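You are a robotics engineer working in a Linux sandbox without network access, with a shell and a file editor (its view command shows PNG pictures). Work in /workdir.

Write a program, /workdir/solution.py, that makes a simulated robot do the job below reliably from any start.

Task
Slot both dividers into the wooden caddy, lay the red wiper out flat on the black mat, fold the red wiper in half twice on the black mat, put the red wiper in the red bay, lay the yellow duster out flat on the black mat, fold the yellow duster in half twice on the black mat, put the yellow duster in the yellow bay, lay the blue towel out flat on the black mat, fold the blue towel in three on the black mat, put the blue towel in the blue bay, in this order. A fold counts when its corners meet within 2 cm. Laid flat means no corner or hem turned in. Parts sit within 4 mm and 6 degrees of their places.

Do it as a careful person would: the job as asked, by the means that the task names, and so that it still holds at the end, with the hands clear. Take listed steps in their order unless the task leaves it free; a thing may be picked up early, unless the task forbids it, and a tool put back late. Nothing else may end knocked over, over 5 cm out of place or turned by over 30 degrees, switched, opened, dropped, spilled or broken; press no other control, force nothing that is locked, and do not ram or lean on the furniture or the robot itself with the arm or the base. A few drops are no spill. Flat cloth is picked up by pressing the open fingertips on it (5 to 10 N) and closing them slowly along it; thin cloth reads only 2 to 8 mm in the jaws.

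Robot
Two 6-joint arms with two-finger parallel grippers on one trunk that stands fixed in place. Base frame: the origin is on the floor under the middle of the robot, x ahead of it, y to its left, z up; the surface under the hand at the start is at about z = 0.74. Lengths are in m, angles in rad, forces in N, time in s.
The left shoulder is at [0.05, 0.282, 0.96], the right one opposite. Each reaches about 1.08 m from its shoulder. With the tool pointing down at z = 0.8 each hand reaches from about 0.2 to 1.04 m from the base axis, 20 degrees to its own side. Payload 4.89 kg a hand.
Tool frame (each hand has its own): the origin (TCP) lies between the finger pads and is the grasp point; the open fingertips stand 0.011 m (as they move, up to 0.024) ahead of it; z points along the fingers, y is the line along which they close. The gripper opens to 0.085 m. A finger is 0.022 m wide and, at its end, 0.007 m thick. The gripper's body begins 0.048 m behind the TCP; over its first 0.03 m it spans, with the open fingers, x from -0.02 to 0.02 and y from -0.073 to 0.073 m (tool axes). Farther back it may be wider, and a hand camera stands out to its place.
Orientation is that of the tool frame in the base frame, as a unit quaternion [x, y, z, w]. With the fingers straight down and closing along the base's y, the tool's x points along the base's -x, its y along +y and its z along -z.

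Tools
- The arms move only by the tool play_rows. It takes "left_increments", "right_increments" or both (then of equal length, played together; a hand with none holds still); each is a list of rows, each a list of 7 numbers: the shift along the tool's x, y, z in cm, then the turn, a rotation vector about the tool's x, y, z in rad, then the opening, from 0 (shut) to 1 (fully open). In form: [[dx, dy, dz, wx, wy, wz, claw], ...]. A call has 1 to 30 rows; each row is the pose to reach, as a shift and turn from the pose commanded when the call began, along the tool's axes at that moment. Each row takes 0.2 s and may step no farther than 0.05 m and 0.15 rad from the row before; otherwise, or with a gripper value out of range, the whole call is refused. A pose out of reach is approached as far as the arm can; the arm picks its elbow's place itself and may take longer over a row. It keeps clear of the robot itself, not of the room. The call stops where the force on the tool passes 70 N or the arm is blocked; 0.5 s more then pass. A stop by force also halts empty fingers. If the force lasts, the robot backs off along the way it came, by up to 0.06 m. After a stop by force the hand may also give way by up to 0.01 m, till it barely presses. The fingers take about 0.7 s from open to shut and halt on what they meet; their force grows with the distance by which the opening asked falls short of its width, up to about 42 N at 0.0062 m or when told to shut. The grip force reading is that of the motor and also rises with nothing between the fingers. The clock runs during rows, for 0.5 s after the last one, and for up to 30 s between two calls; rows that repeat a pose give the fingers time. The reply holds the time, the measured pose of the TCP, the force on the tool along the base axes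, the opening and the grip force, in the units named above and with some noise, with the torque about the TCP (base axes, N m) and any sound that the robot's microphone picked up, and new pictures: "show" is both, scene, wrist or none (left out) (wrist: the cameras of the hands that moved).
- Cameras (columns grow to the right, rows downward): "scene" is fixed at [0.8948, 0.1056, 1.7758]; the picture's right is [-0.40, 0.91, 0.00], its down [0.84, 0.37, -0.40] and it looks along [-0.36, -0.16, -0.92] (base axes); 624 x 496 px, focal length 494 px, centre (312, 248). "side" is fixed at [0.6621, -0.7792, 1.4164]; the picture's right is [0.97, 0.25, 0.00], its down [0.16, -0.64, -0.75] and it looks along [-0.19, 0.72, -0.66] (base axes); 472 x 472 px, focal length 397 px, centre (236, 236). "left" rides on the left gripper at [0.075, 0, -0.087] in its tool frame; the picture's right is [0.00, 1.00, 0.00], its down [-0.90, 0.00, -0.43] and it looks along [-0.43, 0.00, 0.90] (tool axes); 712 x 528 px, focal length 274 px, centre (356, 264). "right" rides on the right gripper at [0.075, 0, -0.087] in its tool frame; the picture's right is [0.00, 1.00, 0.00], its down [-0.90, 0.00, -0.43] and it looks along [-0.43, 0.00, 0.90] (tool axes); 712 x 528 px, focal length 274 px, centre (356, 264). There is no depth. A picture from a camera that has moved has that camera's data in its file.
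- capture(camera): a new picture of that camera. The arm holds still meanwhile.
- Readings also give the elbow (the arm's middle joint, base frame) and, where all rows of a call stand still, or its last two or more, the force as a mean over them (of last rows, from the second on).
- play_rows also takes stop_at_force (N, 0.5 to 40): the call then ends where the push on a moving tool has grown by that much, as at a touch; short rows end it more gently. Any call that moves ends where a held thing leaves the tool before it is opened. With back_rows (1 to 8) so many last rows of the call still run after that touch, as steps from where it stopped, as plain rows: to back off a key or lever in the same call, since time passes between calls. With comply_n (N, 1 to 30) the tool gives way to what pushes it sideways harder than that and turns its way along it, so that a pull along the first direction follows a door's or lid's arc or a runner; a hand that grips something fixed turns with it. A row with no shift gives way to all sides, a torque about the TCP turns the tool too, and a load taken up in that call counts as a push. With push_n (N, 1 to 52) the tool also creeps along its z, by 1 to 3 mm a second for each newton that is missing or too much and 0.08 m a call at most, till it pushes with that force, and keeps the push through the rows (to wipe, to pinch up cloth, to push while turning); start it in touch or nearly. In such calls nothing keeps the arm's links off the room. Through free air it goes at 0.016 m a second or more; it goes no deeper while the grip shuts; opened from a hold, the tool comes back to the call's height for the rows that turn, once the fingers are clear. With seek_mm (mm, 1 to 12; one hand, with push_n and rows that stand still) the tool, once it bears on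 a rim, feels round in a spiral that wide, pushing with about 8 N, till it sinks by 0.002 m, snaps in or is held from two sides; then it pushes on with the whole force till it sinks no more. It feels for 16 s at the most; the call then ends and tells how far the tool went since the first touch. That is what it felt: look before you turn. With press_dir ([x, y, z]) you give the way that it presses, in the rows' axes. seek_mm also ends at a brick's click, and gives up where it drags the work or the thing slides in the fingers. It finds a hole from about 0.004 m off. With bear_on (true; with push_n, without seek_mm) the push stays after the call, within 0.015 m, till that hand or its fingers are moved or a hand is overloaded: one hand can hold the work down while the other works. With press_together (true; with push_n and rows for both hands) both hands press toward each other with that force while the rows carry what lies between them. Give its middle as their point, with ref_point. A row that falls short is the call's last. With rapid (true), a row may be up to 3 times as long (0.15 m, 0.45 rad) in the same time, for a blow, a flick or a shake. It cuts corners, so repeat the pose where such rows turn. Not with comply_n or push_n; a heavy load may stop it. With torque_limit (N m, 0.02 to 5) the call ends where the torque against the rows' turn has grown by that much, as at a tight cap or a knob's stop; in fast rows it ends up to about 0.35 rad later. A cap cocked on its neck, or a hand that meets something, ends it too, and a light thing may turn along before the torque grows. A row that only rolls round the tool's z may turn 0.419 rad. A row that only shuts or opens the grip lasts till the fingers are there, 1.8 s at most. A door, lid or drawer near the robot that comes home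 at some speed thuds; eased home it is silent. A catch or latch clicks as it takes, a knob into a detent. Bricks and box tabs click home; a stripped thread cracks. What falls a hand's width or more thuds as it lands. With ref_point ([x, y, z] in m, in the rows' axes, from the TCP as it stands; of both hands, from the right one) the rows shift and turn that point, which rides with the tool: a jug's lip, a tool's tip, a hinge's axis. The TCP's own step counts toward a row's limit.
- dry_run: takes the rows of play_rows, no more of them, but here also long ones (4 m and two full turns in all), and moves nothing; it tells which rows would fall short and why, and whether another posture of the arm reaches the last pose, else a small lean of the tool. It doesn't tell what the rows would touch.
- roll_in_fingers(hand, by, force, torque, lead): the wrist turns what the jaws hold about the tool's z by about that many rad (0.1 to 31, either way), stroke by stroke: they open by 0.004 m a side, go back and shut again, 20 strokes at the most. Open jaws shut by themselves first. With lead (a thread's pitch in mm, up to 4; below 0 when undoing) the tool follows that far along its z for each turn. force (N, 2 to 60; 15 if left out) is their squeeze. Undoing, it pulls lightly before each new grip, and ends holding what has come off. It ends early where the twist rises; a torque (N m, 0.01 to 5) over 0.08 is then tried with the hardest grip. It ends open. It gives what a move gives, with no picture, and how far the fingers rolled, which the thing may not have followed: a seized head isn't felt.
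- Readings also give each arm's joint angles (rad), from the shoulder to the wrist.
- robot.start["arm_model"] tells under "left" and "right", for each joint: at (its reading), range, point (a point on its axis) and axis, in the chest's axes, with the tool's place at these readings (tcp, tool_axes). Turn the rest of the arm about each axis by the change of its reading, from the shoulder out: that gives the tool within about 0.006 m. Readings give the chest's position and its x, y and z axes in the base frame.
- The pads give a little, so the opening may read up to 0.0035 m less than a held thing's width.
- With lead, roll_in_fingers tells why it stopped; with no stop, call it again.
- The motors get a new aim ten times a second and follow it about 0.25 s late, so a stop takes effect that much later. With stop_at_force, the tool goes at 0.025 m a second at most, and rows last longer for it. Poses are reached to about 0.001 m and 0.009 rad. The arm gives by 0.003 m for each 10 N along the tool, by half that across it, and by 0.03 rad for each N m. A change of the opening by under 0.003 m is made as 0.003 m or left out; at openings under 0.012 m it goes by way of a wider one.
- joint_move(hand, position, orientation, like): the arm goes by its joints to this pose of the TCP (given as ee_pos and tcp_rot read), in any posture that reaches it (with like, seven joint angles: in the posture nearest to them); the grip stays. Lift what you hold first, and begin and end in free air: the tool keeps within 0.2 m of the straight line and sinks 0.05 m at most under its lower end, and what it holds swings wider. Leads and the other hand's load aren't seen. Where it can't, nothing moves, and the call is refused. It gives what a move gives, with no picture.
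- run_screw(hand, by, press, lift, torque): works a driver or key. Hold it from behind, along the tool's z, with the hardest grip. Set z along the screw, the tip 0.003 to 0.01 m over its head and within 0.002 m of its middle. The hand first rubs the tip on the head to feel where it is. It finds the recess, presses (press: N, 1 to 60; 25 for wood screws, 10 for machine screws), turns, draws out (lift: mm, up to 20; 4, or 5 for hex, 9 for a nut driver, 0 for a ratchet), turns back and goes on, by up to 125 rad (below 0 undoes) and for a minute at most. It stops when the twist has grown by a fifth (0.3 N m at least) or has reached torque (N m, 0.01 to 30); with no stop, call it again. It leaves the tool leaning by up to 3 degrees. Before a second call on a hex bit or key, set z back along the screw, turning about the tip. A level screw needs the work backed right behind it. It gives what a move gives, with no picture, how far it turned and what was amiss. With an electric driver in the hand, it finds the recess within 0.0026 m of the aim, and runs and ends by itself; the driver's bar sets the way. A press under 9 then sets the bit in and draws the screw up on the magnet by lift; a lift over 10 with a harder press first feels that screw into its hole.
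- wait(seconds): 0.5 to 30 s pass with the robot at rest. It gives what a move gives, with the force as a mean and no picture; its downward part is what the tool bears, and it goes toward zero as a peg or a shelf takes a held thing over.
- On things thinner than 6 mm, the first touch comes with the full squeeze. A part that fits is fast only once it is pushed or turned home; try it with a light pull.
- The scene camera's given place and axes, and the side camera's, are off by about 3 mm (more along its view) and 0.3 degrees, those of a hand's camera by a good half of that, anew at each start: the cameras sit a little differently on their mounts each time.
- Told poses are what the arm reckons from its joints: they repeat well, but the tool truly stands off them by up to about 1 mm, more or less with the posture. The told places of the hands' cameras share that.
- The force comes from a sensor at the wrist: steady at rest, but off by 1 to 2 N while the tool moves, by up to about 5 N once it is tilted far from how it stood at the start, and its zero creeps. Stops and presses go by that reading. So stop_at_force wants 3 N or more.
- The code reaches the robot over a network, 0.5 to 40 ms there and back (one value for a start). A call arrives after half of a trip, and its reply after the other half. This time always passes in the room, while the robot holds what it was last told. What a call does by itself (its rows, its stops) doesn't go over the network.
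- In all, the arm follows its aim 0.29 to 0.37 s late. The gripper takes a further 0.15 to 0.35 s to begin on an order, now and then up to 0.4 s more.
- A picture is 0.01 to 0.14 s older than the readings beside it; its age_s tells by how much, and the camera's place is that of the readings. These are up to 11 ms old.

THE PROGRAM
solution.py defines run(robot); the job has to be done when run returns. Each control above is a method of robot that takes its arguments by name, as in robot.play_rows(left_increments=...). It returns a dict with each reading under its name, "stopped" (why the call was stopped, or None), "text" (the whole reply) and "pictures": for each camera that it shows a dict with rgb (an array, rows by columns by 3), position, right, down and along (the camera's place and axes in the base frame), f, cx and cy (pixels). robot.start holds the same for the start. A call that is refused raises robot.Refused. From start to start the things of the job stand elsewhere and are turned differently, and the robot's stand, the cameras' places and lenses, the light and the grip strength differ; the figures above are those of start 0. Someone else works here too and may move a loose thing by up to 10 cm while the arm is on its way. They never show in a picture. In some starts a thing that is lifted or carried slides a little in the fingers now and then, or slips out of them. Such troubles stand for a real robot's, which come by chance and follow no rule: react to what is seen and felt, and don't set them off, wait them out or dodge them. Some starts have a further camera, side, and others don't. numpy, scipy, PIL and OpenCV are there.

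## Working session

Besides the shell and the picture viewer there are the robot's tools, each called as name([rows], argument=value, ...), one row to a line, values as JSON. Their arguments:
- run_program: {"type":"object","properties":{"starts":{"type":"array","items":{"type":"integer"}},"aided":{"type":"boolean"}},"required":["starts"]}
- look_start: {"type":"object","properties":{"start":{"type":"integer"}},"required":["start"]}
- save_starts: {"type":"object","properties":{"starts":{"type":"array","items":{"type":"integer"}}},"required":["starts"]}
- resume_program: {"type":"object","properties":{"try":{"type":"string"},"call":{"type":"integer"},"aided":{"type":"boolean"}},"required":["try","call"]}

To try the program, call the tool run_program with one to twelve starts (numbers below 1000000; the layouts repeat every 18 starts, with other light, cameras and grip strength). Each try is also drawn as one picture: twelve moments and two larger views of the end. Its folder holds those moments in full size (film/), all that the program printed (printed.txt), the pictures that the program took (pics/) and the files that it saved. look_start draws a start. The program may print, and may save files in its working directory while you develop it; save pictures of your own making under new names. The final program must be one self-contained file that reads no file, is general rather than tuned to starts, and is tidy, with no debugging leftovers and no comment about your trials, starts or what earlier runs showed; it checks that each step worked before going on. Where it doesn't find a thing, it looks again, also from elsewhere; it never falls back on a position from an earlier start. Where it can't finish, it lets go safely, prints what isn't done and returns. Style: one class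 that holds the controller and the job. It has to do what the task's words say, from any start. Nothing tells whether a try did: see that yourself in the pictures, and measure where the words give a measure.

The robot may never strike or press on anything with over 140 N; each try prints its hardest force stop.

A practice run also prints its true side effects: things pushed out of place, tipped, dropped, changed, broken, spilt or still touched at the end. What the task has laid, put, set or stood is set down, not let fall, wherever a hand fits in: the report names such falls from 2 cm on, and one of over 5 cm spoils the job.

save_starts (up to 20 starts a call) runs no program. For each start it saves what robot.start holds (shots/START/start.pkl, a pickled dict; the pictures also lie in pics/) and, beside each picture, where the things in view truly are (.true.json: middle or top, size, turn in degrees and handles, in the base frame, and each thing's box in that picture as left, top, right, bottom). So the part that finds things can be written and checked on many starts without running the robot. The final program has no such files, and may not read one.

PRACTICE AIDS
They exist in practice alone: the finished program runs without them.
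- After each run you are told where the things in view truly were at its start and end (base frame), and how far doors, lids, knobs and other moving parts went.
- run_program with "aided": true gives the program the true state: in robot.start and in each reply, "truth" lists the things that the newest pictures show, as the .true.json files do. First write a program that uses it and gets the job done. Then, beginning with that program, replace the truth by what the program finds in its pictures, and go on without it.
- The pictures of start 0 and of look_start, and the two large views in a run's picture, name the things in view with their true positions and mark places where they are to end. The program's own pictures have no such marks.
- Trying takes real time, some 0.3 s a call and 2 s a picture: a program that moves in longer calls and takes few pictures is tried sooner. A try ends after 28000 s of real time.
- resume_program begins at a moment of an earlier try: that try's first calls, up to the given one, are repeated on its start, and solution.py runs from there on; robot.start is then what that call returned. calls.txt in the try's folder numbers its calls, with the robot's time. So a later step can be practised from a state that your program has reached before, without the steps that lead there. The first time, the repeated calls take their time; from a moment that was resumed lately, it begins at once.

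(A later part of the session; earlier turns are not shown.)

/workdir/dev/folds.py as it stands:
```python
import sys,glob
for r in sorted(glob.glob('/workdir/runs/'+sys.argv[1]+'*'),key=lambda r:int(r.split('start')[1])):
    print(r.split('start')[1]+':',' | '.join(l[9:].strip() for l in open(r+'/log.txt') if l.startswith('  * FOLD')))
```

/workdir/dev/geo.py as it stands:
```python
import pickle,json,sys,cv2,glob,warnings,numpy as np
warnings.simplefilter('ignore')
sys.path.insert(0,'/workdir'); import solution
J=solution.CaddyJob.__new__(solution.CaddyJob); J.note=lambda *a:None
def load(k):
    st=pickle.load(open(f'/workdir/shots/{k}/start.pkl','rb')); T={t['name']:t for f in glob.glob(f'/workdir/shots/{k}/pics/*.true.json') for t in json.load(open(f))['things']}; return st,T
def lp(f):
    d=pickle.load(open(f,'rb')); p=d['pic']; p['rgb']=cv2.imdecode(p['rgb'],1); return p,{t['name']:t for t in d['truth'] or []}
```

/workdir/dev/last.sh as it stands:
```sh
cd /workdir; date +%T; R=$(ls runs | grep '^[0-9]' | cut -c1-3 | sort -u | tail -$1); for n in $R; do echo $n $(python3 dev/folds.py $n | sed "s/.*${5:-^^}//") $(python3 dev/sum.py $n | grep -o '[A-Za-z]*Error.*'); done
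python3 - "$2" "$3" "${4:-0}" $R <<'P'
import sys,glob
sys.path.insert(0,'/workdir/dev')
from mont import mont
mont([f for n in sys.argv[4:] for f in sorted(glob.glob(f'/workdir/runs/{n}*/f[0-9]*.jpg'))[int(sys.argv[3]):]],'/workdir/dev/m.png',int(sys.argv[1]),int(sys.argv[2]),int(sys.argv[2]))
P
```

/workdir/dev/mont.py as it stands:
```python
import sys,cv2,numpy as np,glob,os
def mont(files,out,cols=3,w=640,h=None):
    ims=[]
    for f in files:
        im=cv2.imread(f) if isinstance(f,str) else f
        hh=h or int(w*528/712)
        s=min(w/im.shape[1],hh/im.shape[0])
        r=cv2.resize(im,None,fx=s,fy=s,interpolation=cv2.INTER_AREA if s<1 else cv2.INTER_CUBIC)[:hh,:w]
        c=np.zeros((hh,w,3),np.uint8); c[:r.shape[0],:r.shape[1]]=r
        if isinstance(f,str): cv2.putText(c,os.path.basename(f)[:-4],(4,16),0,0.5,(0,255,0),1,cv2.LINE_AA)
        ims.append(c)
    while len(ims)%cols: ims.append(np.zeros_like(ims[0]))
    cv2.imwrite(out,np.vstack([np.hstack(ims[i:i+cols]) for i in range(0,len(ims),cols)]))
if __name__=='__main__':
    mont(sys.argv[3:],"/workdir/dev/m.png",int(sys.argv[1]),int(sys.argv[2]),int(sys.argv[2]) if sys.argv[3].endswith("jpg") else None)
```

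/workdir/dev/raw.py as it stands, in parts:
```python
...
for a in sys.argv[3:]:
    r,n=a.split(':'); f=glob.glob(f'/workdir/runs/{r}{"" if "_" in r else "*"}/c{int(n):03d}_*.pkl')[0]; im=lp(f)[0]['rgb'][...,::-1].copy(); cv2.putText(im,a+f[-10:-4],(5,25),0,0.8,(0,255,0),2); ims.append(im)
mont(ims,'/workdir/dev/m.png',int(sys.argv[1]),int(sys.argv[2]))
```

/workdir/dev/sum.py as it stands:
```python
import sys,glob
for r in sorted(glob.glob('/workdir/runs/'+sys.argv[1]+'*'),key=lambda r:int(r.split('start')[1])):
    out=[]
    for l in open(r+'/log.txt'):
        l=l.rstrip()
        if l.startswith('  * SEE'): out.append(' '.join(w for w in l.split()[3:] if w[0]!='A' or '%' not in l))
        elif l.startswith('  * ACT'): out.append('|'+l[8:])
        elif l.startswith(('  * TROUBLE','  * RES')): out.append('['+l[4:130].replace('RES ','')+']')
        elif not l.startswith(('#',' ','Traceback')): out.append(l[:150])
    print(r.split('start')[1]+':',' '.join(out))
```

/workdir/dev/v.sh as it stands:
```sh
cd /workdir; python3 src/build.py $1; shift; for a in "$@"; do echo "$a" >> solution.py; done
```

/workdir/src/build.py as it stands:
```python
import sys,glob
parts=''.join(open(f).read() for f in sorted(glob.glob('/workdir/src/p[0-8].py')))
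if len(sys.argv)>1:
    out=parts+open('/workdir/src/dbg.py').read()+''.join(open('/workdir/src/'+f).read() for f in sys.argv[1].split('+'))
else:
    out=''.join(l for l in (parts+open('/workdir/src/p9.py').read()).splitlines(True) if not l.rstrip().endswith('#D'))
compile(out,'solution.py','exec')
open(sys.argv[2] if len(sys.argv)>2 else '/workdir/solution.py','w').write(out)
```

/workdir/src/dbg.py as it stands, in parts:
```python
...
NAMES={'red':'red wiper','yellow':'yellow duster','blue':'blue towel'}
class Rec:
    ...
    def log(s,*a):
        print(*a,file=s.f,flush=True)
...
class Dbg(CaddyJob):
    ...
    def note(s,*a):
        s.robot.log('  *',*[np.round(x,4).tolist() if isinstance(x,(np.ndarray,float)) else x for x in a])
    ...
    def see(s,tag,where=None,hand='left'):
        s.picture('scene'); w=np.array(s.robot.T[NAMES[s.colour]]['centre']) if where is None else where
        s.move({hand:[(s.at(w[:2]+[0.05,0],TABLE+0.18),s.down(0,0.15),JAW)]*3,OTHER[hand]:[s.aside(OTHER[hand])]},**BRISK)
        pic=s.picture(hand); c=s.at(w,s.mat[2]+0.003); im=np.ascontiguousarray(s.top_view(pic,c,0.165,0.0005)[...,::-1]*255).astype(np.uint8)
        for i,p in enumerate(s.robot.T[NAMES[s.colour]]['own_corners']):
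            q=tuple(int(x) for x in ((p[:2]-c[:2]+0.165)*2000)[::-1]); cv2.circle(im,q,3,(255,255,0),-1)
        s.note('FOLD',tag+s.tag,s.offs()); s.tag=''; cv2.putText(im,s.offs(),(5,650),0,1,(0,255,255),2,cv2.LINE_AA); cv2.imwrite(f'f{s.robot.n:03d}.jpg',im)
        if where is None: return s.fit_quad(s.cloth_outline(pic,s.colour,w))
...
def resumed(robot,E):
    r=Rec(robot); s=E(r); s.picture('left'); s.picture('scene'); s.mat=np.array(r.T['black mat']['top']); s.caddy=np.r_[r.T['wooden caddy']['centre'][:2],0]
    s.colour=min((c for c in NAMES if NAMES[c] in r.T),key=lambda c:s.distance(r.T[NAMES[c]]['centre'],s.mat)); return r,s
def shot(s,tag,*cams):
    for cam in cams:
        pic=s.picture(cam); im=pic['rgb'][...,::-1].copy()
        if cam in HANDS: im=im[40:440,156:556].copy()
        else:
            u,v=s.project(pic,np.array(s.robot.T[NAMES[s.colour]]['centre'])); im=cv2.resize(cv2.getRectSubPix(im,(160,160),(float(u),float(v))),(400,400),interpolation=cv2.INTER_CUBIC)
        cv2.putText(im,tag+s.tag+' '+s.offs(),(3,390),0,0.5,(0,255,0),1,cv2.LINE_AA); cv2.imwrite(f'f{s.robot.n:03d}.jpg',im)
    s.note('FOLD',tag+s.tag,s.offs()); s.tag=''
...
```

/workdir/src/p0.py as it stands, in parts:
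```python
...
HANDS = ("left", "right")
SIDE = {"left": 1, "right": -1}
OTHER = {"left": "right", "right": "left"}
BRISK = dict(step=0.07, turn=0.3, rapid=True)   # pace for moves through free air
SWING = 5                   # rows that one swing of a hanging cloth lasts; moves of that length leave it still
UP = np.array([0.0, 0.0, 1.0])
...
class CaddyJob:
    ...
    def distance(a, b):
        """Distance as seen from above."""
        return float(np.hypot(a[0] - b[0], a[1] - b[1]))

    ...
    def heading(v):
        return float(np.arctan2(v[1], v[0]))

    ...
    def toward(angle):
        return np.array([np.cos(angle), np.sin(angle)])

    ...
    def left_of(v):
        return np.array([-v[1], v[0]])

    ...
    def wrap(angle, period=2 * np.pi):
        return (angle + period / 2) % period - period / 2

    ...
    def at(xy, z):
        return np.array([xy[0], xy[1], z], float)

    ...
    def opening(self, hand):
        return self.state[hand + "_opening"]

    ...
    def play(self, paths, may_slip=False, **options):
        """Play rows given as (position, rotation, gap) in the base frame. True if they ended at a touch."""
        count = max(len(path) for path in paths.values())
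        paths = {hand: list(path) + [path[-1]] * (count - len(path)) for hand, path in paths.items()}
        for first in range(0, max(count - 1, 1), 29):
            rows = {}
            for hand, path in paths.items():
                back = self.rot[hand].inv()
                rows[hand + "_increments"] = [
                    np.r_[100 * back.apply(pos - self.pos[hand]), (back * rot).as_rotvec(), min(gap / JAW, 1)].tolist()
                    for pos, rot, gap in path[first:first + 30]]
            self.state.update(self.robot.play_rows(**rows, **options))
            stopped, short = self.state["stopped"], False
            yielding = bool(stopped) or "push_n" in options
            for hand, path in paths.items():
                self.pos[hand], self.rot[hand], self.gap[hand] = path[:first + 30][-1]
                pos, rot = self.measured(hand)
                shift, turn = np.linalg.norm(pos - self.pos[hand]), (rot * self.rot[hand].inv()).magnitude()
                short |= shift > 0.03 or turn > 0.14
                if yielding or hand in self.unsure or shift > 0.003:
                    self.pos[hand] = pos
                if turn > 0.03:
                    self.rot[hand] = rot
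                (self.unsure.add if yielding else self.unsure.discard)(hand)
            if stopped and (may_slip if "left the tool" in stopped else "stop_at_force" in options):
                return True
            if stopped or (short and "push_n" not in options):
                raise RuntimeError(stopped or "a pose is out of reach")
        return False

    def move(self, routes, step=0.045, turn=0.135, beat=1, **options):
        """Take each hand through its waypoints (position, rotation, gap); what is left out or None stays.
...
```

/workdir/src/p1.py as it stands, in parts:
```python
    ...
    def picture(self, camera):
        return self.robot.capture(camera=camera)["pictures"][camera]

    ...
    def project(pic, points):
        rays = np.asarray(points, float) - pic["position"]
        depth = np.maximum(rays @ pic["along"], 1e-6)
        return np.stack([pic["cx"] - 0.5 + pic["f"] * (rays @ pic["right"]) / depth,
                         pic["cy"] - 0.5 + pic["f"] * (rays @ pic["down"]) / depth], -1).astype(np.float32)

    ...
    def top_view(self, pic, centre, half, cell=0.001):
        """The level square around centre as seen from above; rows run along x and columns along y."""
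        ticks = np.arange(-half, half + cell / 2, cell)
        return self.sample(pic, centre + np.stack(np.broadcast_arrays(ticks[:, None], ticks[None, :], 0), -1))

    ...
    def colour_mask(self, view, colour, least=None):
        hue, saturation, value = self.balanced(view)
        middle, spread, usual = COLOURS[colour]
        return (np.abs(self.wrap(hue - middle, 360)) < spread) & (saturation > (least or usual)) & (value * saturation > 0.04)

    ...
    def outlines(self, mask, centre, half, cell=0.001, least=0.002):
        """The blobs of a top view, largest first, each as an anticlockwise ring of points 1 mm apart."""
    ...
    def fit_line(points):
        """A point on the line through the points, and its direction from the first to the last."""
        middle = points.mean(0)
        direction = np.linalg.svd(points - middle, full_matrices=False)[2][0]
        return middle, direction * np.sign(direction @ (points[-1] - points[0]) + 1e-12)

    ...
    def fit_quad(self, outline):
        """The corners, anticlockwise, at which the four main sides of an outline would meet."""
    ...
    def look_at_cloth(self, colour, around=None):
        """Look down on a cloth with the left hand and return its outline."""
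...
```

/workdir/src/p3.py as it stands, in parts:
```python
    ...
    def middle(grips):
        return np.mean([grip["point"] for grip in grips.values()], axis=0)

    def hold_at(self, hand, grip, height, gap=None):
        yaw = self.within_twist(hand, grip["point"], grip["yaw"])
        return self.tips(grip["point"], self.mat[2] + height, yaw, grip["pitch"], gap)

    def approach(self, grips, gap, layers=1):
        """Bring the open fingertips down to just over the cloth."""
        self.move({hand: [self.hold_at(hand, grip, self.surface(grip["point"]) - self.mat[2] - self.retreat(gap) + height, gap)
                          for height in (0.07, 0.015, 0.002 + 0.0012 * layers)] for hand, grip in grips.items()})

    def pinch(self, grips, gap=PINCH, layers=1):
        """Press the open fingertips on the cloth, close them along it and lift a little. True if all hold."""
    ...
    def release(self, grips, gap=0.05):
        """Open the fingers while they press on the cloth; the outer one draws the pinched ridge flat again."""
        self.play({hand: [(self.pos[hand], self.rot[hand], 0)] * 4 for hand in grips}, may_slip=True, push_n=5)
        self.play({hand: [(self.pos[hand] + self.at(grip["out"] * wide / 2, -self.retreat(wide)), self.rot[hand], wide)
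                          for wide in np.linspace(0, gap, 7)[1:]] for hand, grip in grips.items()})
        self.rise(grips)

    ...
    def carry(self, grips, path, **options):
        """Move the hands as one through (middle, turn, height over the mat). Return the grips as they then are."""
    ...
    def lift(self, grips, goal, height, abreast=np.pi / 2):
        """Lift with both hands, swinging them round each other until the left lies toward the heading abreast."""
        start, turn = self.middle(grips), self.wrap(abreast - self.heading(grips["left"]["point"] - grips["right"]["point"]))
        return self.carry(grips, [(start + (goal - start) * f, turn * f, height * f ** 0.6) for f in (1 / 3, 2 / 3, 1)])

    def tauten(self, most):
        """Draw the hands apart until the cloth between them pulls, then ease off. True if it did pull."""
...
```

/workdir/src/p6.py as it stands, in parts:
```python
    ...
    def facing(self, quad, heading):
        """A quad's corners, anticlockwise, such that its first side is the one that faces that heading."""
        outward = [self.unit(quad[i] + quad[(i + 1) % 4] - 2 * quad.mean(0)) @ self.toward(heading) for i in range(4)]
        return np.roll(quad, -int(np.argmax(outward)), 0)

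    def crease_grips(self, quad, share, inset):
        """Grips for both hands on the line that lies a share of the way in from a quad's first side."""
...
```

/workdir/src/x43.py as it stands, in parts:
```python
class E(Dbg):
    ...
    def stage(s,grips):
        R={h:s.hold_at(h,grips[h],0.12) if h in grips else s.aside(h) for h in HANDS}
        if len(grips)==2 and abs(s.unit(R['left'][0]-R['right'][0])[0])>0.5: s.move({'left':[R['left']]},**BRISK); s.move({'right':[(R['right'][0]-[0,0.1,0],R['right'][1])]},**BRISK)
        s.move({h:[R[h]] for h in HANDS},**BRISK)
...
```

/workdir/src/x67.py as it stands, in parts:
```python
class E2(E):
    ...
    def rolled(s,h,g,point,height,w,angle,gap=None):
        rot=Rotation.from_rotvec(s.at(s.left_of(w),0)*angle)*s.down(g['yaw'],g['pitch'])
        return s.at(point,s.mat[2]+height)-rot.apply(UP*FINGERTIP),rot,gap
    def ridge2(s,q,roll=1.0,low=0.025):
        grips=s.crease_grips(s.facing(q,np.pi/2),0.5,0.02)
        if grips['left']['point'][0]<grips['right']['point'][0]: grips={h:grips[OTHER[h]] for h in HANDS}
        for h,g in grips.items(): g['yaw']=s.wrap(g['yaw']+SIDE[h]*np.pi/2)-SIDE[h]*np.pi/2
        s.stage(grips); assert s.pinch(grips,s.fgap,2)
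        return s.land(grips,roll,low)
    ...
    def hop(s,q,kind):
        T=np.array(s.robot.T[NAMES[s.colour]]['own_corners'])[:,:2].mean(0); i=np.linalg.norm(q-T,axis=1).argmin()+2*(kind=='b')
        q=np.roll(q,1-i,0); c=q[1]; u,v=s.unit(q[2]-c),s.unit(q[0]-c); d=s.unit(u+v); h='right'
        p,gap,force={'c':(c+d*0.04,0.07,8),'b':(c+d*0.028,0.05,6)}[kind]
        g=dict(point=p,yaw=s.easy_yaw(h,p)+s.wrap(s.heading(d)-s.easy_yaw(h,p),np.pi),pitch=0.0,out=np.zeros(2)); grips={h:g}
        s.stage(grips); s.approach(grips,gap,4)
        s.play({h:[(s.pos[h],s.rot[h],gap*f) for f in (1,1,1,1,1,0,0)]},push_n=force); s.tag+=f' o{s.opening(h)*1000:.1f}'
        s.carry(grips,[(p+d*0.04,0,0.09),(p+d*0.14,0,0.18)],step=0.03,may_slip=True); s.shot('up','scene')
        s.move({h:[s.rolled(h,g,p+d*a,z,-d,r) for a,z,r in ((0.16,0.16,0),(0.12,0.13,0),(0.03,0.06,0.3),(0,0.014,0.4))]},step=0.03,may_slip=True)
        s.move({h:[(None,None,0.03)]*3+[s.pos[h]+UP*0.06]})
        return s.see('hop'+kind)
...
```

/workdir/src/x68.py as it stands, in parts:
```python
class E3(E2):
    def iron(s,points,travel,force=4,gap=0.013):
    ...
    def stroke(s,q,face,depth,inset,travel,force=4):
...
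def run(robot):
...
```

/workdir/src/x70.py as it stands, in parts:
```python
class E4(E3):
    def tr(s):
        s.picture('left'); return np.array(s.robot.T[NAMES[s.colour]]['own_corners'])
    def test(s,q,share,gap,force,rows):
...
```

View /workdir/dev/m.png

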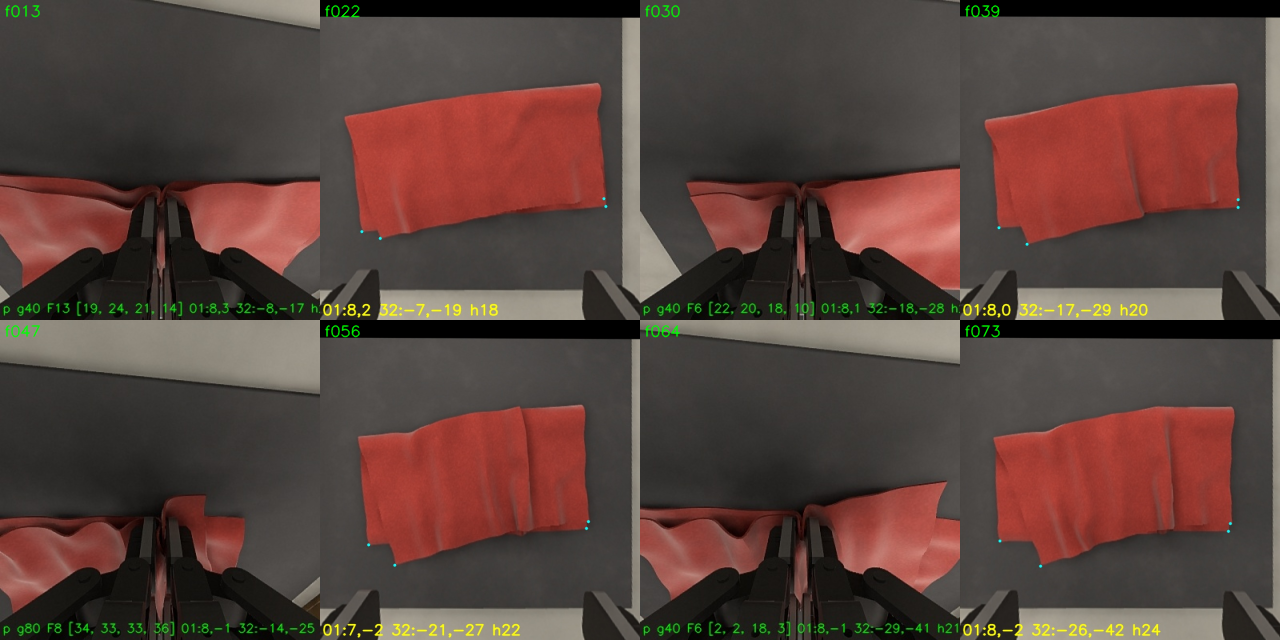

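```bash
cd /workdir; cat > src/x71.py <<'E'
class E4(E3):
    fgap=0.082
    def land(s,grips,roll,low):
        w=np.array([1.,0]); start=s.mat[:2]-w*0.11
        grips=s.lift(grips,start,0.12); s.way=w; s.shot('air','left')
        s.move({h:[s.rolled(h,g,g['point']+w*a,z,w,roll*f) for a,z,f in ((0,0.1,0),(0.04,0.08,0.1),(0.09,0.065,0.3),(0.14,0.045,0.7),(0.18,low,1))] for h,g in grips.items()},step=0.025)
        s.shot('down','left')
        s.move({h:[(None,None,0.022)]*3+[s.pos[h]+s.at(w*0.045,0.012),s.pos[h]+s.at(w*0.065,0.06)] for h in HANDS},step=0.015)
        s.move({h:[s.hold_at(h,dict(g,point=g['point']+w*0.22+[0,SIDE[h]*0.04]),0.13)] for h,g in grips.items()},**BRISK)
        return s.see('f2')
def run(robot):
    r,s=resumed(robot,E4)
    try:
        q=s.see('f1')
        for ins in ((0.02,0.088),(0.088,0.02)): s.stroke(q,np.pi,0.006,ins,0,8)
        for n in range(2): s.stroke(q,0,0.016,0.022,0.009,3)
        q=s.ridge2(s.see('hem'),ROLL)
        for k in HOPS: q=s.hop(q,k)
    except Exception: r.log(traceback.format_exc())
E
sh dev/v.sh x43.py+x67.py+x68.py+x71.py "ROLL=1.0" "HOPS='c'"
```

```text
(no output)
```

resume_program(try="066_start0", call=113, aided=true)

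```text
start 0: the program ran to its end; ended at 253 s after 49 calls; force stops 0; side effects: none; picture: runs/071_start0/film.png
truly, at the start (base frame, m): long divider middle [0.747, -0.226, 0.772], turned -93.0 degrees; short divider middle [0.707, -0.224, 0.772], turned -93.0 degrees; red wiper middle [0.679, 0.157, 0.757], its own corners [[0.66, 0.254, 0.741], [0.626, 0.16, 0.741], [0.69, 0.133, 0.756], [0.663, 0.202, 0.76]], 22% lying open; black mat top [0.412, 0.125, 0.744], turned -90.0 degrees; red bay top [0.372, -0.155, 0.746], turned -90.0 degrees; yellow duster middle [0.84, 0.041, 0.757], its own corners [[0.856, 0.148, 0.744], [0.843, 0.069, 0.741], [0.777, -0.064, 0.741], [0.908, 0.047, 0.741]], 27% lying open; yellow bay top [0.562, -0.155, 0.746], turned -90.0 degrees; blue towel middle [0.606, 0.414, 0.757], its own corners [[0.647, 0.501, 0.741], [0.653, 0.398, 0.741], [0.601, 0.326, 0.741], [0.5, 0.364, 0.741]], 27% lying open; blue bay top [0.467, -0.31, 0.746], turned -90.0 degrees; wooden caddy middle [0.467, -0.225, 0.762], turned -90.0 degrees; divider rest middle [0.727, -0.225, 0.752], turned -93.0 degrees; red scrap tray middle [0.627, 0.565, 0.756], turned -90.0 degrees
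truly, at the end (base frame, m): long divider middle [0.747, -0.226, 0.772], turned -93.0 degrees; short divider middle [0.707, -0.224, 0.772], turned -93.0 degrees; red wiper middle [0.453, 0.126, 0.753], its own corners [[0.387, 0.174, 0.768], [0.392, 0.172, 0.778], [0.403, 0.184, 0.745], [0.392, 0.179, 0.75]], 22% lying open; black mat top [0.412, 0.125, 0.744], turned -90.0 degrees; red bay top [0.372, -0.155, 0.746], turned -90.0 degrees; yellow duster middle [0.84, 0.041, 0.757], its own corners [[0.856, 0.148, 0.744], [0.843, 0.069, 0.741], [0.777, -0.064, 0.741], [0.908, 0.047, 0.741]], 27% lying open; yellow bay top [0.562, -0.155, 0.746], turned -90.0 degrees; blue towel middle [0.606, 0.414, 0.757], its own corners [[0.647, 0.501, 0.741], [0.653, 0.398, 0.741], [0.601, 0.326, 0.741], [0.5, 0.364, 0.741]], 27% lying open; blue bay top [0.467, -0.31, 0.746], turned -90.0 degrees; wooden caddy middle [0.467, -0.225, 0.762], turned -90.0 degrees; divider rest middle [0.727, -0.225, 0.752], turned -93.0 degrees; short stitching lock middle [0.622, -0.54, 0.748], turned -96.0 degrees
```

```bash
cd /workdir && sh dev/last.sh 1 6 270 1
```

```text
10:36:25
071 0: f1 01:11,-1 32:-2,-9 h21 | hem 01:9,-3 32:-2,-5 h12 | air o4.8/4.8 4,-2 -2,6 -4,-5 2,2 | down 5,-2 3,5 -10,-6 2,2 =21 h44 | f2 6,-2 3,5 -10,-6 2,2 =21 h22 | up o6.4 -10,6 -14,10 18,-8 4,-8 | hopc 6,3 2,5 -10,-7 2,-2 =37 h35
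```

View /workdir/dev/m.png

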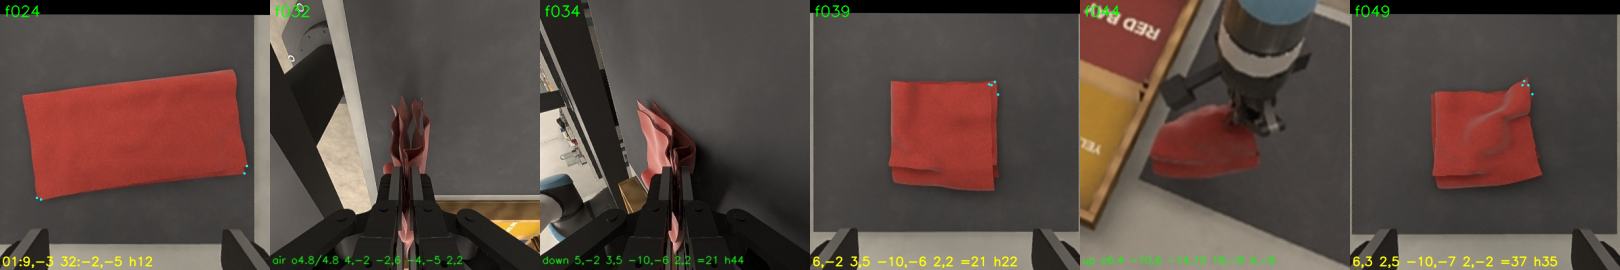

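```bash
cd /workdir && cat > dev/crop.py <<'P'
import sys; sys.path.insert(0,'/workdir/dev')
from geo import *; from mont import mont
ims=[]; w=int(sys.argv[2])
for a in sys.argv[3:]:
    r,n=a.split(':'); f=glob.glob(f'/workdir/runs/{r}{"" if "_" in r else "*"}/c{int(n):03d}_*.pkl')[0]; pic,T=lp(f); T=T if isinstance(T,dict) else {t['name']:t for t in T}
    t=min((t for t in T.values() if 'own_corners' in t),key=lambda t:np.linalg.norm(np.subtract(t['centre'],pic['position']))); c=np.array(t['centre'])
    u=J.project(pic,c); h=0.115*pic['f']/((c-pic['position'])@pic['along']); k=w/2/h
    im=cv2.warpAffine(pic['rgb'][...,::-1],np.array([[k,0,w/2-k*u[0]],[0,k,w/2-k*u[1]]]),(w,w),flags=cv2.INTER_CUBIC); im=np.uint8(255*(im/255)**0.7)
    for i,p in enumerate(t['own_corners']): q=((J.project(pic,np.array(p))-u)*k+w/2).astype(int).tolist(); cv2.circle(im,q,2,(255,255,0),-1); cv2.putText(im,str(i),q,0,0.45,(255,255,0),1)
    ims.append(im)
mont(ims,'/workdir/dev/m.png',int(sys.argv[1]),w,w)
P
python3 dev/crop.py 3 450 071:34 071:39 071:49
```

```text
(no output)
```

View /workdir/dev/m.png

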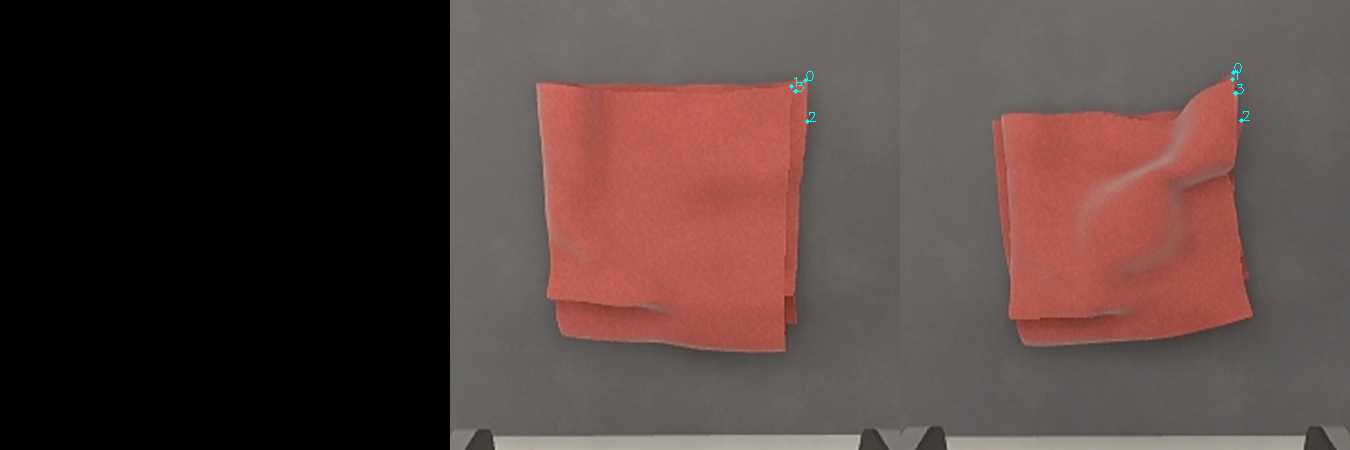

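```bash
cd /workdir && cat > src/x72.py <<'E'
class E4(E3):
    def ridge2(s,q,roll,pre):
        grips=s.crease_grips(s.facing(q,np.pi/2),0.5,0.014)
        if grips['left']['point'][0]<grips['right']['point'][0]: grips={h:grips[OTHER[h]] for h in HANDS}
        for h,g in grips.items(): g['yaw']=s.wrap(g['yaw']+SIDE[h]*np.pi/2)-SIDE[h]*np.pi/2
        s.stage(grips)
        if pre:
            s.approach(grips,0.08,2); s.play({h:[(s.pos[h],s.rot[h],g) for g in [0.08]*5+[0.08-pre]*3] for h in HANDS},push_n=8)
            s.move({h:[s.pos[h]+UP*0.03] for h in HANDS})
        assert s.pinch(grips,0.04,2)
        w=np.array([1.,0]); grips=s.lift(grips,s.mat[:2]-w*0.12,0.14); s.way=w; s.shot('air','left')
        s.put(grips,w,roll,((0,0.12,0),(0.04,0.1,0),(0.09,0.08,0.3),(0.15,0.04,0.8),(0.19,0.01,1),(0.24,0.008,1)))
        return s.see('f2')
    def put(s,grips,w,roll,path):
        lo=0.008*np.sin(roll)
        s.move({h:[s.rolled(h,g,g['point']+w*a,z+lo,w,roll*f) for a,z,f in path] for h,g in grips.items()},step=0.025)
        s.shot('down',list(grips)[0]); s.at_=s.middle(grips)+w*path[-1][0]
        s.move({h:[(s.pos[h]+s.at(w*0.004,0.012*np.sin(roll)),None,0.024)]*4+[s.pos[h]+s.at(w*0.06*np.sin(roll),0.07)] for h in grips},step=0.025)
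        s.move({h:[s.hold_at(h,dict(g,point=g['point']+w*path[-1][0]+[0,SIDE[h]*0.04]),0.13)] for h,g in grips.items()},**BRISK)
    def hop1(s,roll,roll2):
        h='right'; w=np.array([1.,0]); g=dict(point=s.at_,yaw=-np.pi/2,pitch=0.0,out=w); grips={h:g}; s.stage(grips)
        s.move({h:[s.rolled(h,g,g['point']+w*np.tan(roll)*z,z+0.005+0.024*np.sin(roll),w,roll,0.034) for z in (0.06,0.015,0)]+[s.rolled(h,g,g['point'],0.006+0.008*np.sin(roll),w,roll,0.0)]*2})
        s.move({h:[(None,None,0.0)]}); s.tag+=f' o{s.opening(h)*1000:.1f}'
        grips=s.carry(grips,[(g['point']-w*0.03,0,0.07),(g['point']-w*0.08,0,0.14),(g['point']-w*0.2,0,0.14)],step=0.03); s.shot('air',h)
        s.put(grips,w,roll2,((0,0.12,0),(0.04,0.09,0),(0.1,0.04,0.8),(0.13,0.01,1),(0.15,0.008,1)))
        return s.see('hop1')
def run(robot):
    r,s=resumed(robot,E4)
    try:
        q=s.see('f1')
        for ins in ((0.02,0.088),(0.088,0.02)): s.stroke(q,np.pi,0.006,ins,0,8)
        for n in range(2): s.stroke(q,0,0.016,0.022,0.009,3)
        q=s.ridge2(s.see('hem'),ROLL,PRE); s.hop1(ROLL,0.4)
    except Exception: r.log(traceback.format_exc())
E
sh dev/v.sh x43.py+x67.py+x68.py+x72.py "ROLL=0.45" "PRE=0.012"
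```

```text
(no output)
```

resume_program(try="066_start0", call=113, aided=true)

```text
start 0: the program ran to its end; ended at 211 s after 30 calls; force stops 0; side effects: none; picture: runs/072_start0/film.png
truly, at the start (base frame, m): long divider middle [0.747, -0.226, 0.772], turned -93.0 degrees; short divider middle [0.707, -0.224, 0.772], turned -93.0 degrees; red wiper middle [0.679, 0.157, 0.757], its own corners [[0.66, 0.254, 0.741], [0.626, 0.16, 0.741], [0.69, 0.133, 0.756], [0.663, 0.202, 0.76]], 22% lying open; black mat top [0.412, 0.125, 0.744], turned -90.0 degrees; red bay top [0.372, -0.155, 0.746], turned -90.0 degrees; yellow duster middle [0.84, 0.041, 0.757], its own corners [[0.856, 0.148, 0.744], [0.843, 0.069, 0.741], [0.777, -0.064, 0.741], [0.908, 0.047, 0.741]], 27% lying open; yellow bay top [0.562, -0.155, 0.746], turned -90.0 degrees; blue towel middle [0.606, 0.414, 0.757], its own corners [[0.647, 0.501, 0.741], [0.653, 0.398, 0.741], [0.601, 0.326, 0.741], [0.5, 0.364, 0.741]], 27% lying open; blue bay top [0.467, -0.31, 0.746], turned -90.0 degrees; wooden caddy middle [0.467, -0.225, 0.762], turned -90.0 degrees; divider rest middle [0.727, -0.225, 0.752], turned -93.0 degrees; red scrap tray middle [0.627, 0.565, 0.756], turned -90.0 degrees
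truly, at the end (base frame, m): long divider middle [0.747, -0.226, 0.772], turned -93.0 degrees; short divider middle [0.707, -0.224, 0.772], turned -93.0 degrees; red wiper middle [0.441, 0.14, 0.747], its own corners [[0.492, 0.268, 0.746], [0.482, 0.271, 0.75], [0.52, 0.03, 0.749], [0.519, 0.025, 0.745]], 50% lying open; black mat top [0.412, 0.125, 0.744], turned -90.0 degrees; red bay top [0.372, -0.155, 0.746], turned -90.0 degrees; yellow duster middle [0.84, 0.041, 0.757], its own corners [[0.856, 0.148, 0.744], [0.843, 0.069, 0.741], [0.777, -0.064, 0.741], [0.908, 0.047, 0.741]], 27% lying open; yellow bay top [0.562, -0.155, 0.746], turned -90.0 degrees; blue towel middle [0.606, 0.414, 0.757], its own corners [[0.647, 0.501, 0.741], [0.653, 0.398, 0.741], [0.601, 0.326, 0.741], [0.5, 0.364, 0.741]], 27% lying open; blue bay top [0.467, -0.31, 0.746], turned -90.0 degrees; wooden caddy middle [0.467, -0.225, 0.762], turned -90.0 degrees; red scrap tray middle [0.627, 0.565, 0.756], turned -90.0 degrees; divider rest middle [0.727, -0.225, 0.752], turned -93.0 degrees
```

```bash
cd /workdir && sh dev/last.sh 1 6 270 2
```

```text
10:39:14
072 0: f1 01:11,-1 32:-2,-9 h21 | hem 01:10,-3 32:-2,-5 h12 RuntimeError: stopped in row 1 (left hand): the held thing left the tool; the commanded pose is now the measured oneTraceback (most recent call last):
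  File "<stdin>", line 4, in <module>
  File "/workdir/dev/mont.py", line 13, in mont
    cv2.imwrite(out,np.vstack([np.hstack(ims[i:i+cols]) for i in range(0,len(ims),cols)]))
                    ~~~~~~~~~^^^^^^^^^^^^^^^^^^^^^^^^^^^^^^^^^^^^^^^^^^^^^^^^^^^^^^^^^^^^
    return _nx.concatenate(arrs, 0, dtype=dtype, casting=casting)
           ~~~~~~~~~~~~~~~^^^^^^^^^^^^^^^^^^^^^^^^^^^^^^^^^^^^^^^
ValueError: need at least one array to concatenate
```

View /workdir/dev/m.png

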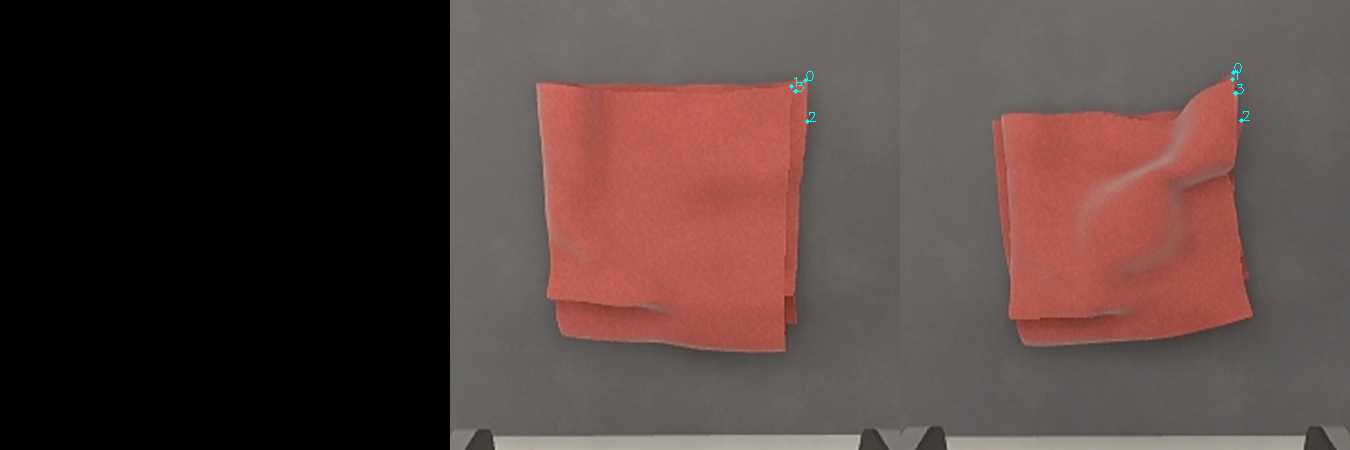

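```bash
cd /workdir && sed -i "s/s.move({h:\[s.pos\[h\]+UP\*0.03\] for h in HANDS})/for n in range(2): s.move({h:[(s.at(s.pos[h],s.mat[2]+0.055),None,0.084-pre)] for h in HANDS},may_slip=True)/" src/x72.py && sed -i 's/^    ims=\[\]$/    ims=[]\n    if not files: return cv2.imwrite(out,np.zeros((8,8,3),np.uint8))/' dev/mont.py && sh dev/v.sh x43.py+x67.py+x68.py+x72.py "ROLL=0.45" "PRE=0.012"
```

```text
(no output)
```

resume_program(try="066_start0", call=113, aided=true)

```text
start 0: the program ran to its end; ended at 254 s after 55 calls; force stops 0; side effects: none; picture: runs/073_start0/film.png
truly, at the start (base frame, m): long divider middle [0.747, -0.226, 0.772], turned -93.0 degrees; short divider middle [0.707, -0.224, 0.772], turned -93.0 degrees; red wiper middle [0.679, 0.157, 0.757], its own corners [[0.66, 0.254, 0.741], [0.626, 0.16, 0.741], [0.69, 0.133, 0.756], [0.663, 0.202, 0.76]], 22% lying open; black mat top [0.412, 0.125, 0.744], turned -90.0 degrees; red bay top [0.372, -0.155, 0.746], turned -90.0 degrees; yellow duster middle [0.84, 0.041, 0.757], its own corners [[0.856, 0.148, 0.744], [0.843, 0.069, 0.741], [0.777, -0.064, 0.741], [0.908, 0.047, 0.741]], 27% lying open; yellow bay top [0.562, -0.155, 0.746], turned -90.0 degrees; blue towel middle [0.606, 0.414, 0.757], its own corners [[0.647, 0.501, 0.741], [0.653, 0.398, 0.741], [0.601, 0.326, 0.741], [0.5, 0.364, 0.741]], 27% lying open; blue bay top [0.467, -0.31, 0.746], turned -90.0 degrees; wooden caddy middle [0.467, -0.225, 0.762], turned -90.0 degrees; divider rest middle [0.727, -0.225, 0.752], turned -93.0 degrees; red scrap tray middle [0.627, 0.565, 0.756], turned -90.0 degrees
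truly, at the end (base frame, m): long divider middle [0.747, -0.226, 0.772], turned -93.0 degrees; short divider middle [0.707, -0.224, 0.772], turned -93.0 degrees; red wiper middle [0.43, 0.126, 0.75], its own corners [[0.374, 0.185, 0.748], [0.377, 0.187, 0.757], [0.372, 0.189, 0.745], [0.364, 0.17, 0.746]], 28% lying open; black mat top [0.412, 0.125, 0.744], turned -90.0 degrees; red bay top [0.372, -0.155, 0.746], turned -90.0 degrees; yellow duster middle [0.84, 0.041, 0.757], its own corners [[0.856, 0.148, 0.744], [0.843, 0.069, 0.741], [0.777, -0.064, 0.741], [0.908, 0.047, 0.741]], 27% lying open; yellow bay top [0.562, -0.155, 0.746], turned -90.0 degrees; blue towel middle [0.606, 0.414, 0.757], its own corners [[0.647, 0.501, 0.741], [0.653, 0.398, 0.741], [0.601, 0.326, 0.741], [0.5, 0.364, 0.741]], 27% lying open; blue bay top [0.467, -0.31, 0.746], turned -90.0 degrees; wooden caddy middle [0.467, -0.225, 0.762], turned -90.0 degrees; divider rest middle [0.727, -0.225, 0.752], turned -93.0 degrees; short stitching lock middle [0.622, -0.54, 0.748], turned -96.0 degrees
```

```bash
cd /workdir && sh dev/last.sh 1 6 270 2
```

```text
10:42:50
073 0: f1 01:11,-1 32:-2,-9 h21 | hem 01:9,-3 32:-2,-5 h12 | air o3.6/3.6 -5,-10 -9,-8 -4,0 19,18 | down -4,-11 -5,-8 -11,-4 20,22 =41 h24 | f2 -4,-10 -6,-8 -10,-4 20,22 =39 h18 | air o6.8 -6,-4 -11,-5 -3,-9 21,18 | down -3,-2 -6,-4 0,-6 8,12 =24 h20 | hop1 -2,-2 -5,-4 0,-6 8,13 =24 h19
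```

View /workdir/dev/m.png

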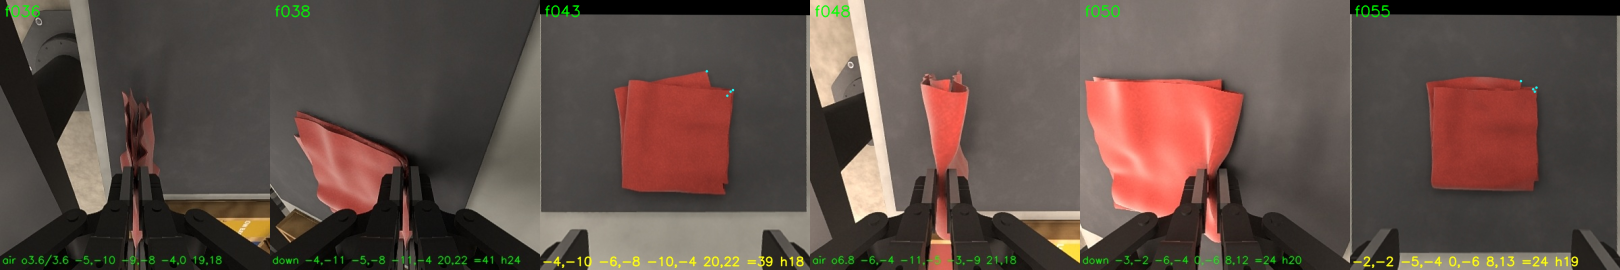

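```bash
cd /workdir; sed -i "s/assert s.pinch(grips,0.04,2)/assert s.pinch(grips,GAP,2)/" src/x72.py && sh dev/v.sh x43.py+x67.py+x68.py+x72.py "ROLL=0.45" "PRE=0" "GAP=0.058"
```

```text
(no output)
```

resume_program(try="066_start0", call=113, aided=true)

```text
start 0: the program ran to its end; ended at 247 s after 51 calls; force stops 0; side effects: none; picture: runs/074_start0/film.png
truly, at the start (base frame, m): long divider middle [0.747, -0.226, 0.772], turned -93.0 degrees; short divider middle [0.707, -0.224, 0.772], turned -93.0 degrees; red wiper middle [0.679, 0.157, 0.757], its own corners [[0.66, 0.254, 0.741], [0.626, 0.16, 0.741], [0.69, 0.133, 0.756], [0.663, 0.202, 0.76]], 22% lying open; black mat top [0.412, 0.125, 0.744], turned -90.0 degrees; red bay top [0.372, -0.155, 0.746], turned -90.0 degrees; yellow duster middle [0.84, 0.041, 0.757], its own corners [[0.856, 0.148, 0.744], [0.843, 0.069, 0.741], [0.777, -0.064, 0.741], [0.908, 0.047, 0.741]], 27% lying open; yellow bay top [0.562, -0.155, 0.746], turned -90.0 degrees; blue towel middle [0.606, 0.414, 0.757], its own corners [[0.647, 0.501, 0.741], [0.653, 0.398, 0.741], [0.601, 0.326, 0.741], [0.5, 0.364, 0.741]], 27% lying open; blue bay top [0.467, -0.31, 0.746], turned -90.0 degrees; wooden caddy middle [0.467, -0.225, 0.762], turned -90.0 degrees; divider rest middle [0.727, -0.225, 0.752], turned -93.0 degrees; red scrap tray middle [0.627, 0.565, 0.756], turned -90.0 degrees
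truly, at the end (base frame, m): long divider middle [0.747, -0.226, 0.772], turned -93.0 degrees; short divider middle [0.707, -0.224, 0.772], turned -93.0 degrees; red wiper middle [0.429, 0.125, 0.749], its own corners [[0.377, 0.185, 0.755], [0.379, 0.181, 0.757], [0.368, 0.193, 0.745], [0.357, 0.185, 0.755]], 27% lying open; black mat top [0.412, 0.125, 0.744], turned -90.0 degrees; red bay top [0.372, -0.155, 0.746], turned -90.0 degrees; yellow duster middle [0.84, 0.041, 0.757], its own corners [[0.856, 0.148, 0.744], [0.843, 0.069, 0.741], [0.777, -0.064, 0.741], [0.908, 0.047, 0.741]], 27% lying open; yellow bay top [0.562, -0.155, 0.746], turned -90.0 degrees; blue towel middle [0.606, 0.414, 0.757], its own corners [[0.647, 0.501, 0.741], [0.653, 0.398, 0.741], [0.601, 0.326, 0.741], [0.5, 0.364, 0.741]], 27% lying open; blue bay top [0.467, -0.31, 0.746], turned -90.0 degrees; wooden caddy middle [0.467, -0.225, 0.762], turned -90.0 degrees; divider rest middle [0.727, -0.225, 0.752], turned -93.0 degrees; short stitching lock middle [0.622, -0.54, 0.748], turned -96.0 degrees
```

```bash
cd /workdir && sh dev/last.sh 1 6 270 2
```

```text
10:46:41
074 0: f1 01:11,-1 32:-2,-9 h21 | hem 01:9,-3 32:-2,-5 h12 | air o4.0/3.6 4,0 -2,4 -4,-5 4,2 | down 4,-2 2,4 -8,-4 1,2 =18 h34 | f2 4,-2 2,4 -8,-4 2,2 =19 h21 | air o2.8 -7,2 -15,3 5,-8 18,4 | down -7,1 -9,5 3,-7 13,2 =22 h24 | hop1 -7,1 -9,5 2,-7 13,1 =22 h24
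```

View /workdir/dev/m.png

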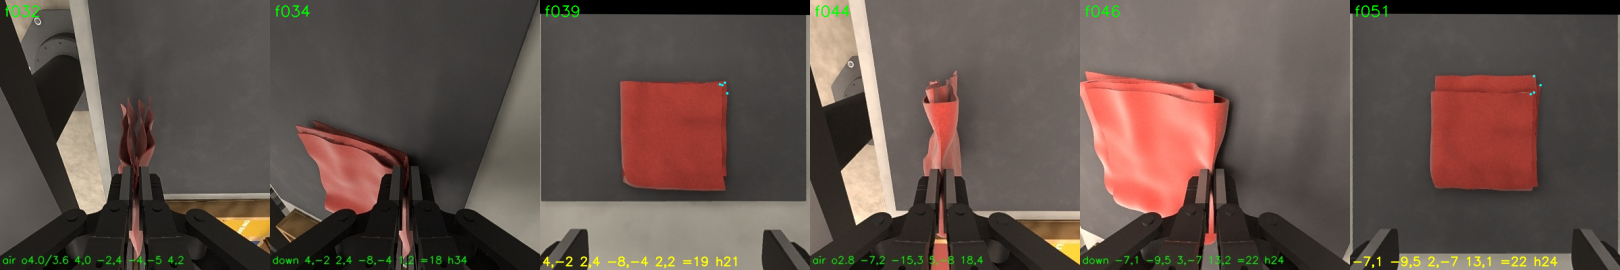

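```bash
cd /workdir; cat > src/x75.py <<'E'
class E5(E4):
    def lower_hem(s,colour,out,hand='right'):
        pics=[s.picture(h) for h in HANDS]; c=s.at(s.mat,s.mat[2]+0.002)
        m=np.any([s.colour_mask(s.top_view(p,c,0.2),colour) for p in pics],0); m[:,:15]=0
        o=s.outlines(m,c,0.2)[0]; t=s.left_of(out); s.m=m
        i,j=(np.argmax(o@(out+0.6*k*t)) for k in (1,-1)); ends=[o[i],o[j]]; hem=np.roll(o,-j,0)[:(i-j)%len(o)+1]
        p,t=s.fit_line(hem); span=s.distance(*ends); b=np.abs((hem-p)@s.left_of(t)).max()
        T=np.array(s.robot.T[NAMES[s.colour]]['own_corners']); T=T[np.argsort(T[:,2])[:2]].mean(0)
        s.note('FOLD',f'hem s{span*1000:.0f} b{b*1000:.0f} a{(p-s.mat[:2])@out*1000:.0f} e{s.distance(T,p)*1000:.0f}')
        return p,t,span>0.233 and b<0.012
    def hangfold(s,q):
        q=s.facing(q,0); out=s.toward(0.0); grips=s.crease_grips(q,1/6,0.014)
        for g in grips.values(): g['give']=-g['out']*0.02
        s.stage(grips); assert s.pinch(grips,0.048)
        P=lambda a:s.mat[:2]+out*a+[0,0.005]
        grips=s.lift(grips,P(0.16),0.23,s.heading(out)+np.pi/2); s.tauten(0.03)
        for n in range(2):
            s.carry(grips,[(P(0.16),0,z) for z in (0.23,0.21)[n==0:]],beat=SWING); s.shot('air','scene')
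            s.carry(grips,[(P(a),0,z) for a,z in ((0.1,0.175),(-0.04,0.085))],step=0.035)
            mid,t,ok=s.lower_hem(s.colour,out); s.shot('low','left')
            if ok: break
        o=-s.left_of(t); turn=s.wrap(s.heading(t)-s.heading(s.pos['left']-s.pos['right']))
        grips=s.carry(grips,[(mid-o*0.105,turn,0.06)],step=0.025)
        p,t,_=s.lower_hem(s.colour,o); d=(p-mid)@o+0.105-0.066
        s.move({h:[s.rolled(h,g,g['point']+o*(d+a),z,o,r) for a,z,r in ((-0.005,0.042,-0.6),(0.008,0.026,-0.6),(0,0.009,-0.5),(0,0.006,0))] for h,g in grips.items()},step=0.015); s.shot('down','left')
        s.release({h:dict(g,out=o) for h,g in grips.items()},0.05)
        return s.see('f1')
def run(robot):
    r,s=resumed(robot,E5)
    try:
        q=s.hangfold(s.fit_quad(s.look_at_cloth(s.colour)))
        if MORE:
            for ins in ((0.02,0.088),(0.088,0.02)): s.stroke(q,np.pi,0.006,ins,0,8)
            q=s.ridge2(s.see('hem'),ROLL,0); s.hop1(ROLL,0.45)
    except Exception: r.log(traceback.format_exc())
E
sh dev/v.sh x43.py+x67.py+x68.py+x72.py+x75.py "ROLL=0.2" "MORE=1" "GAP=0.054"
```

```text
(no output)
```

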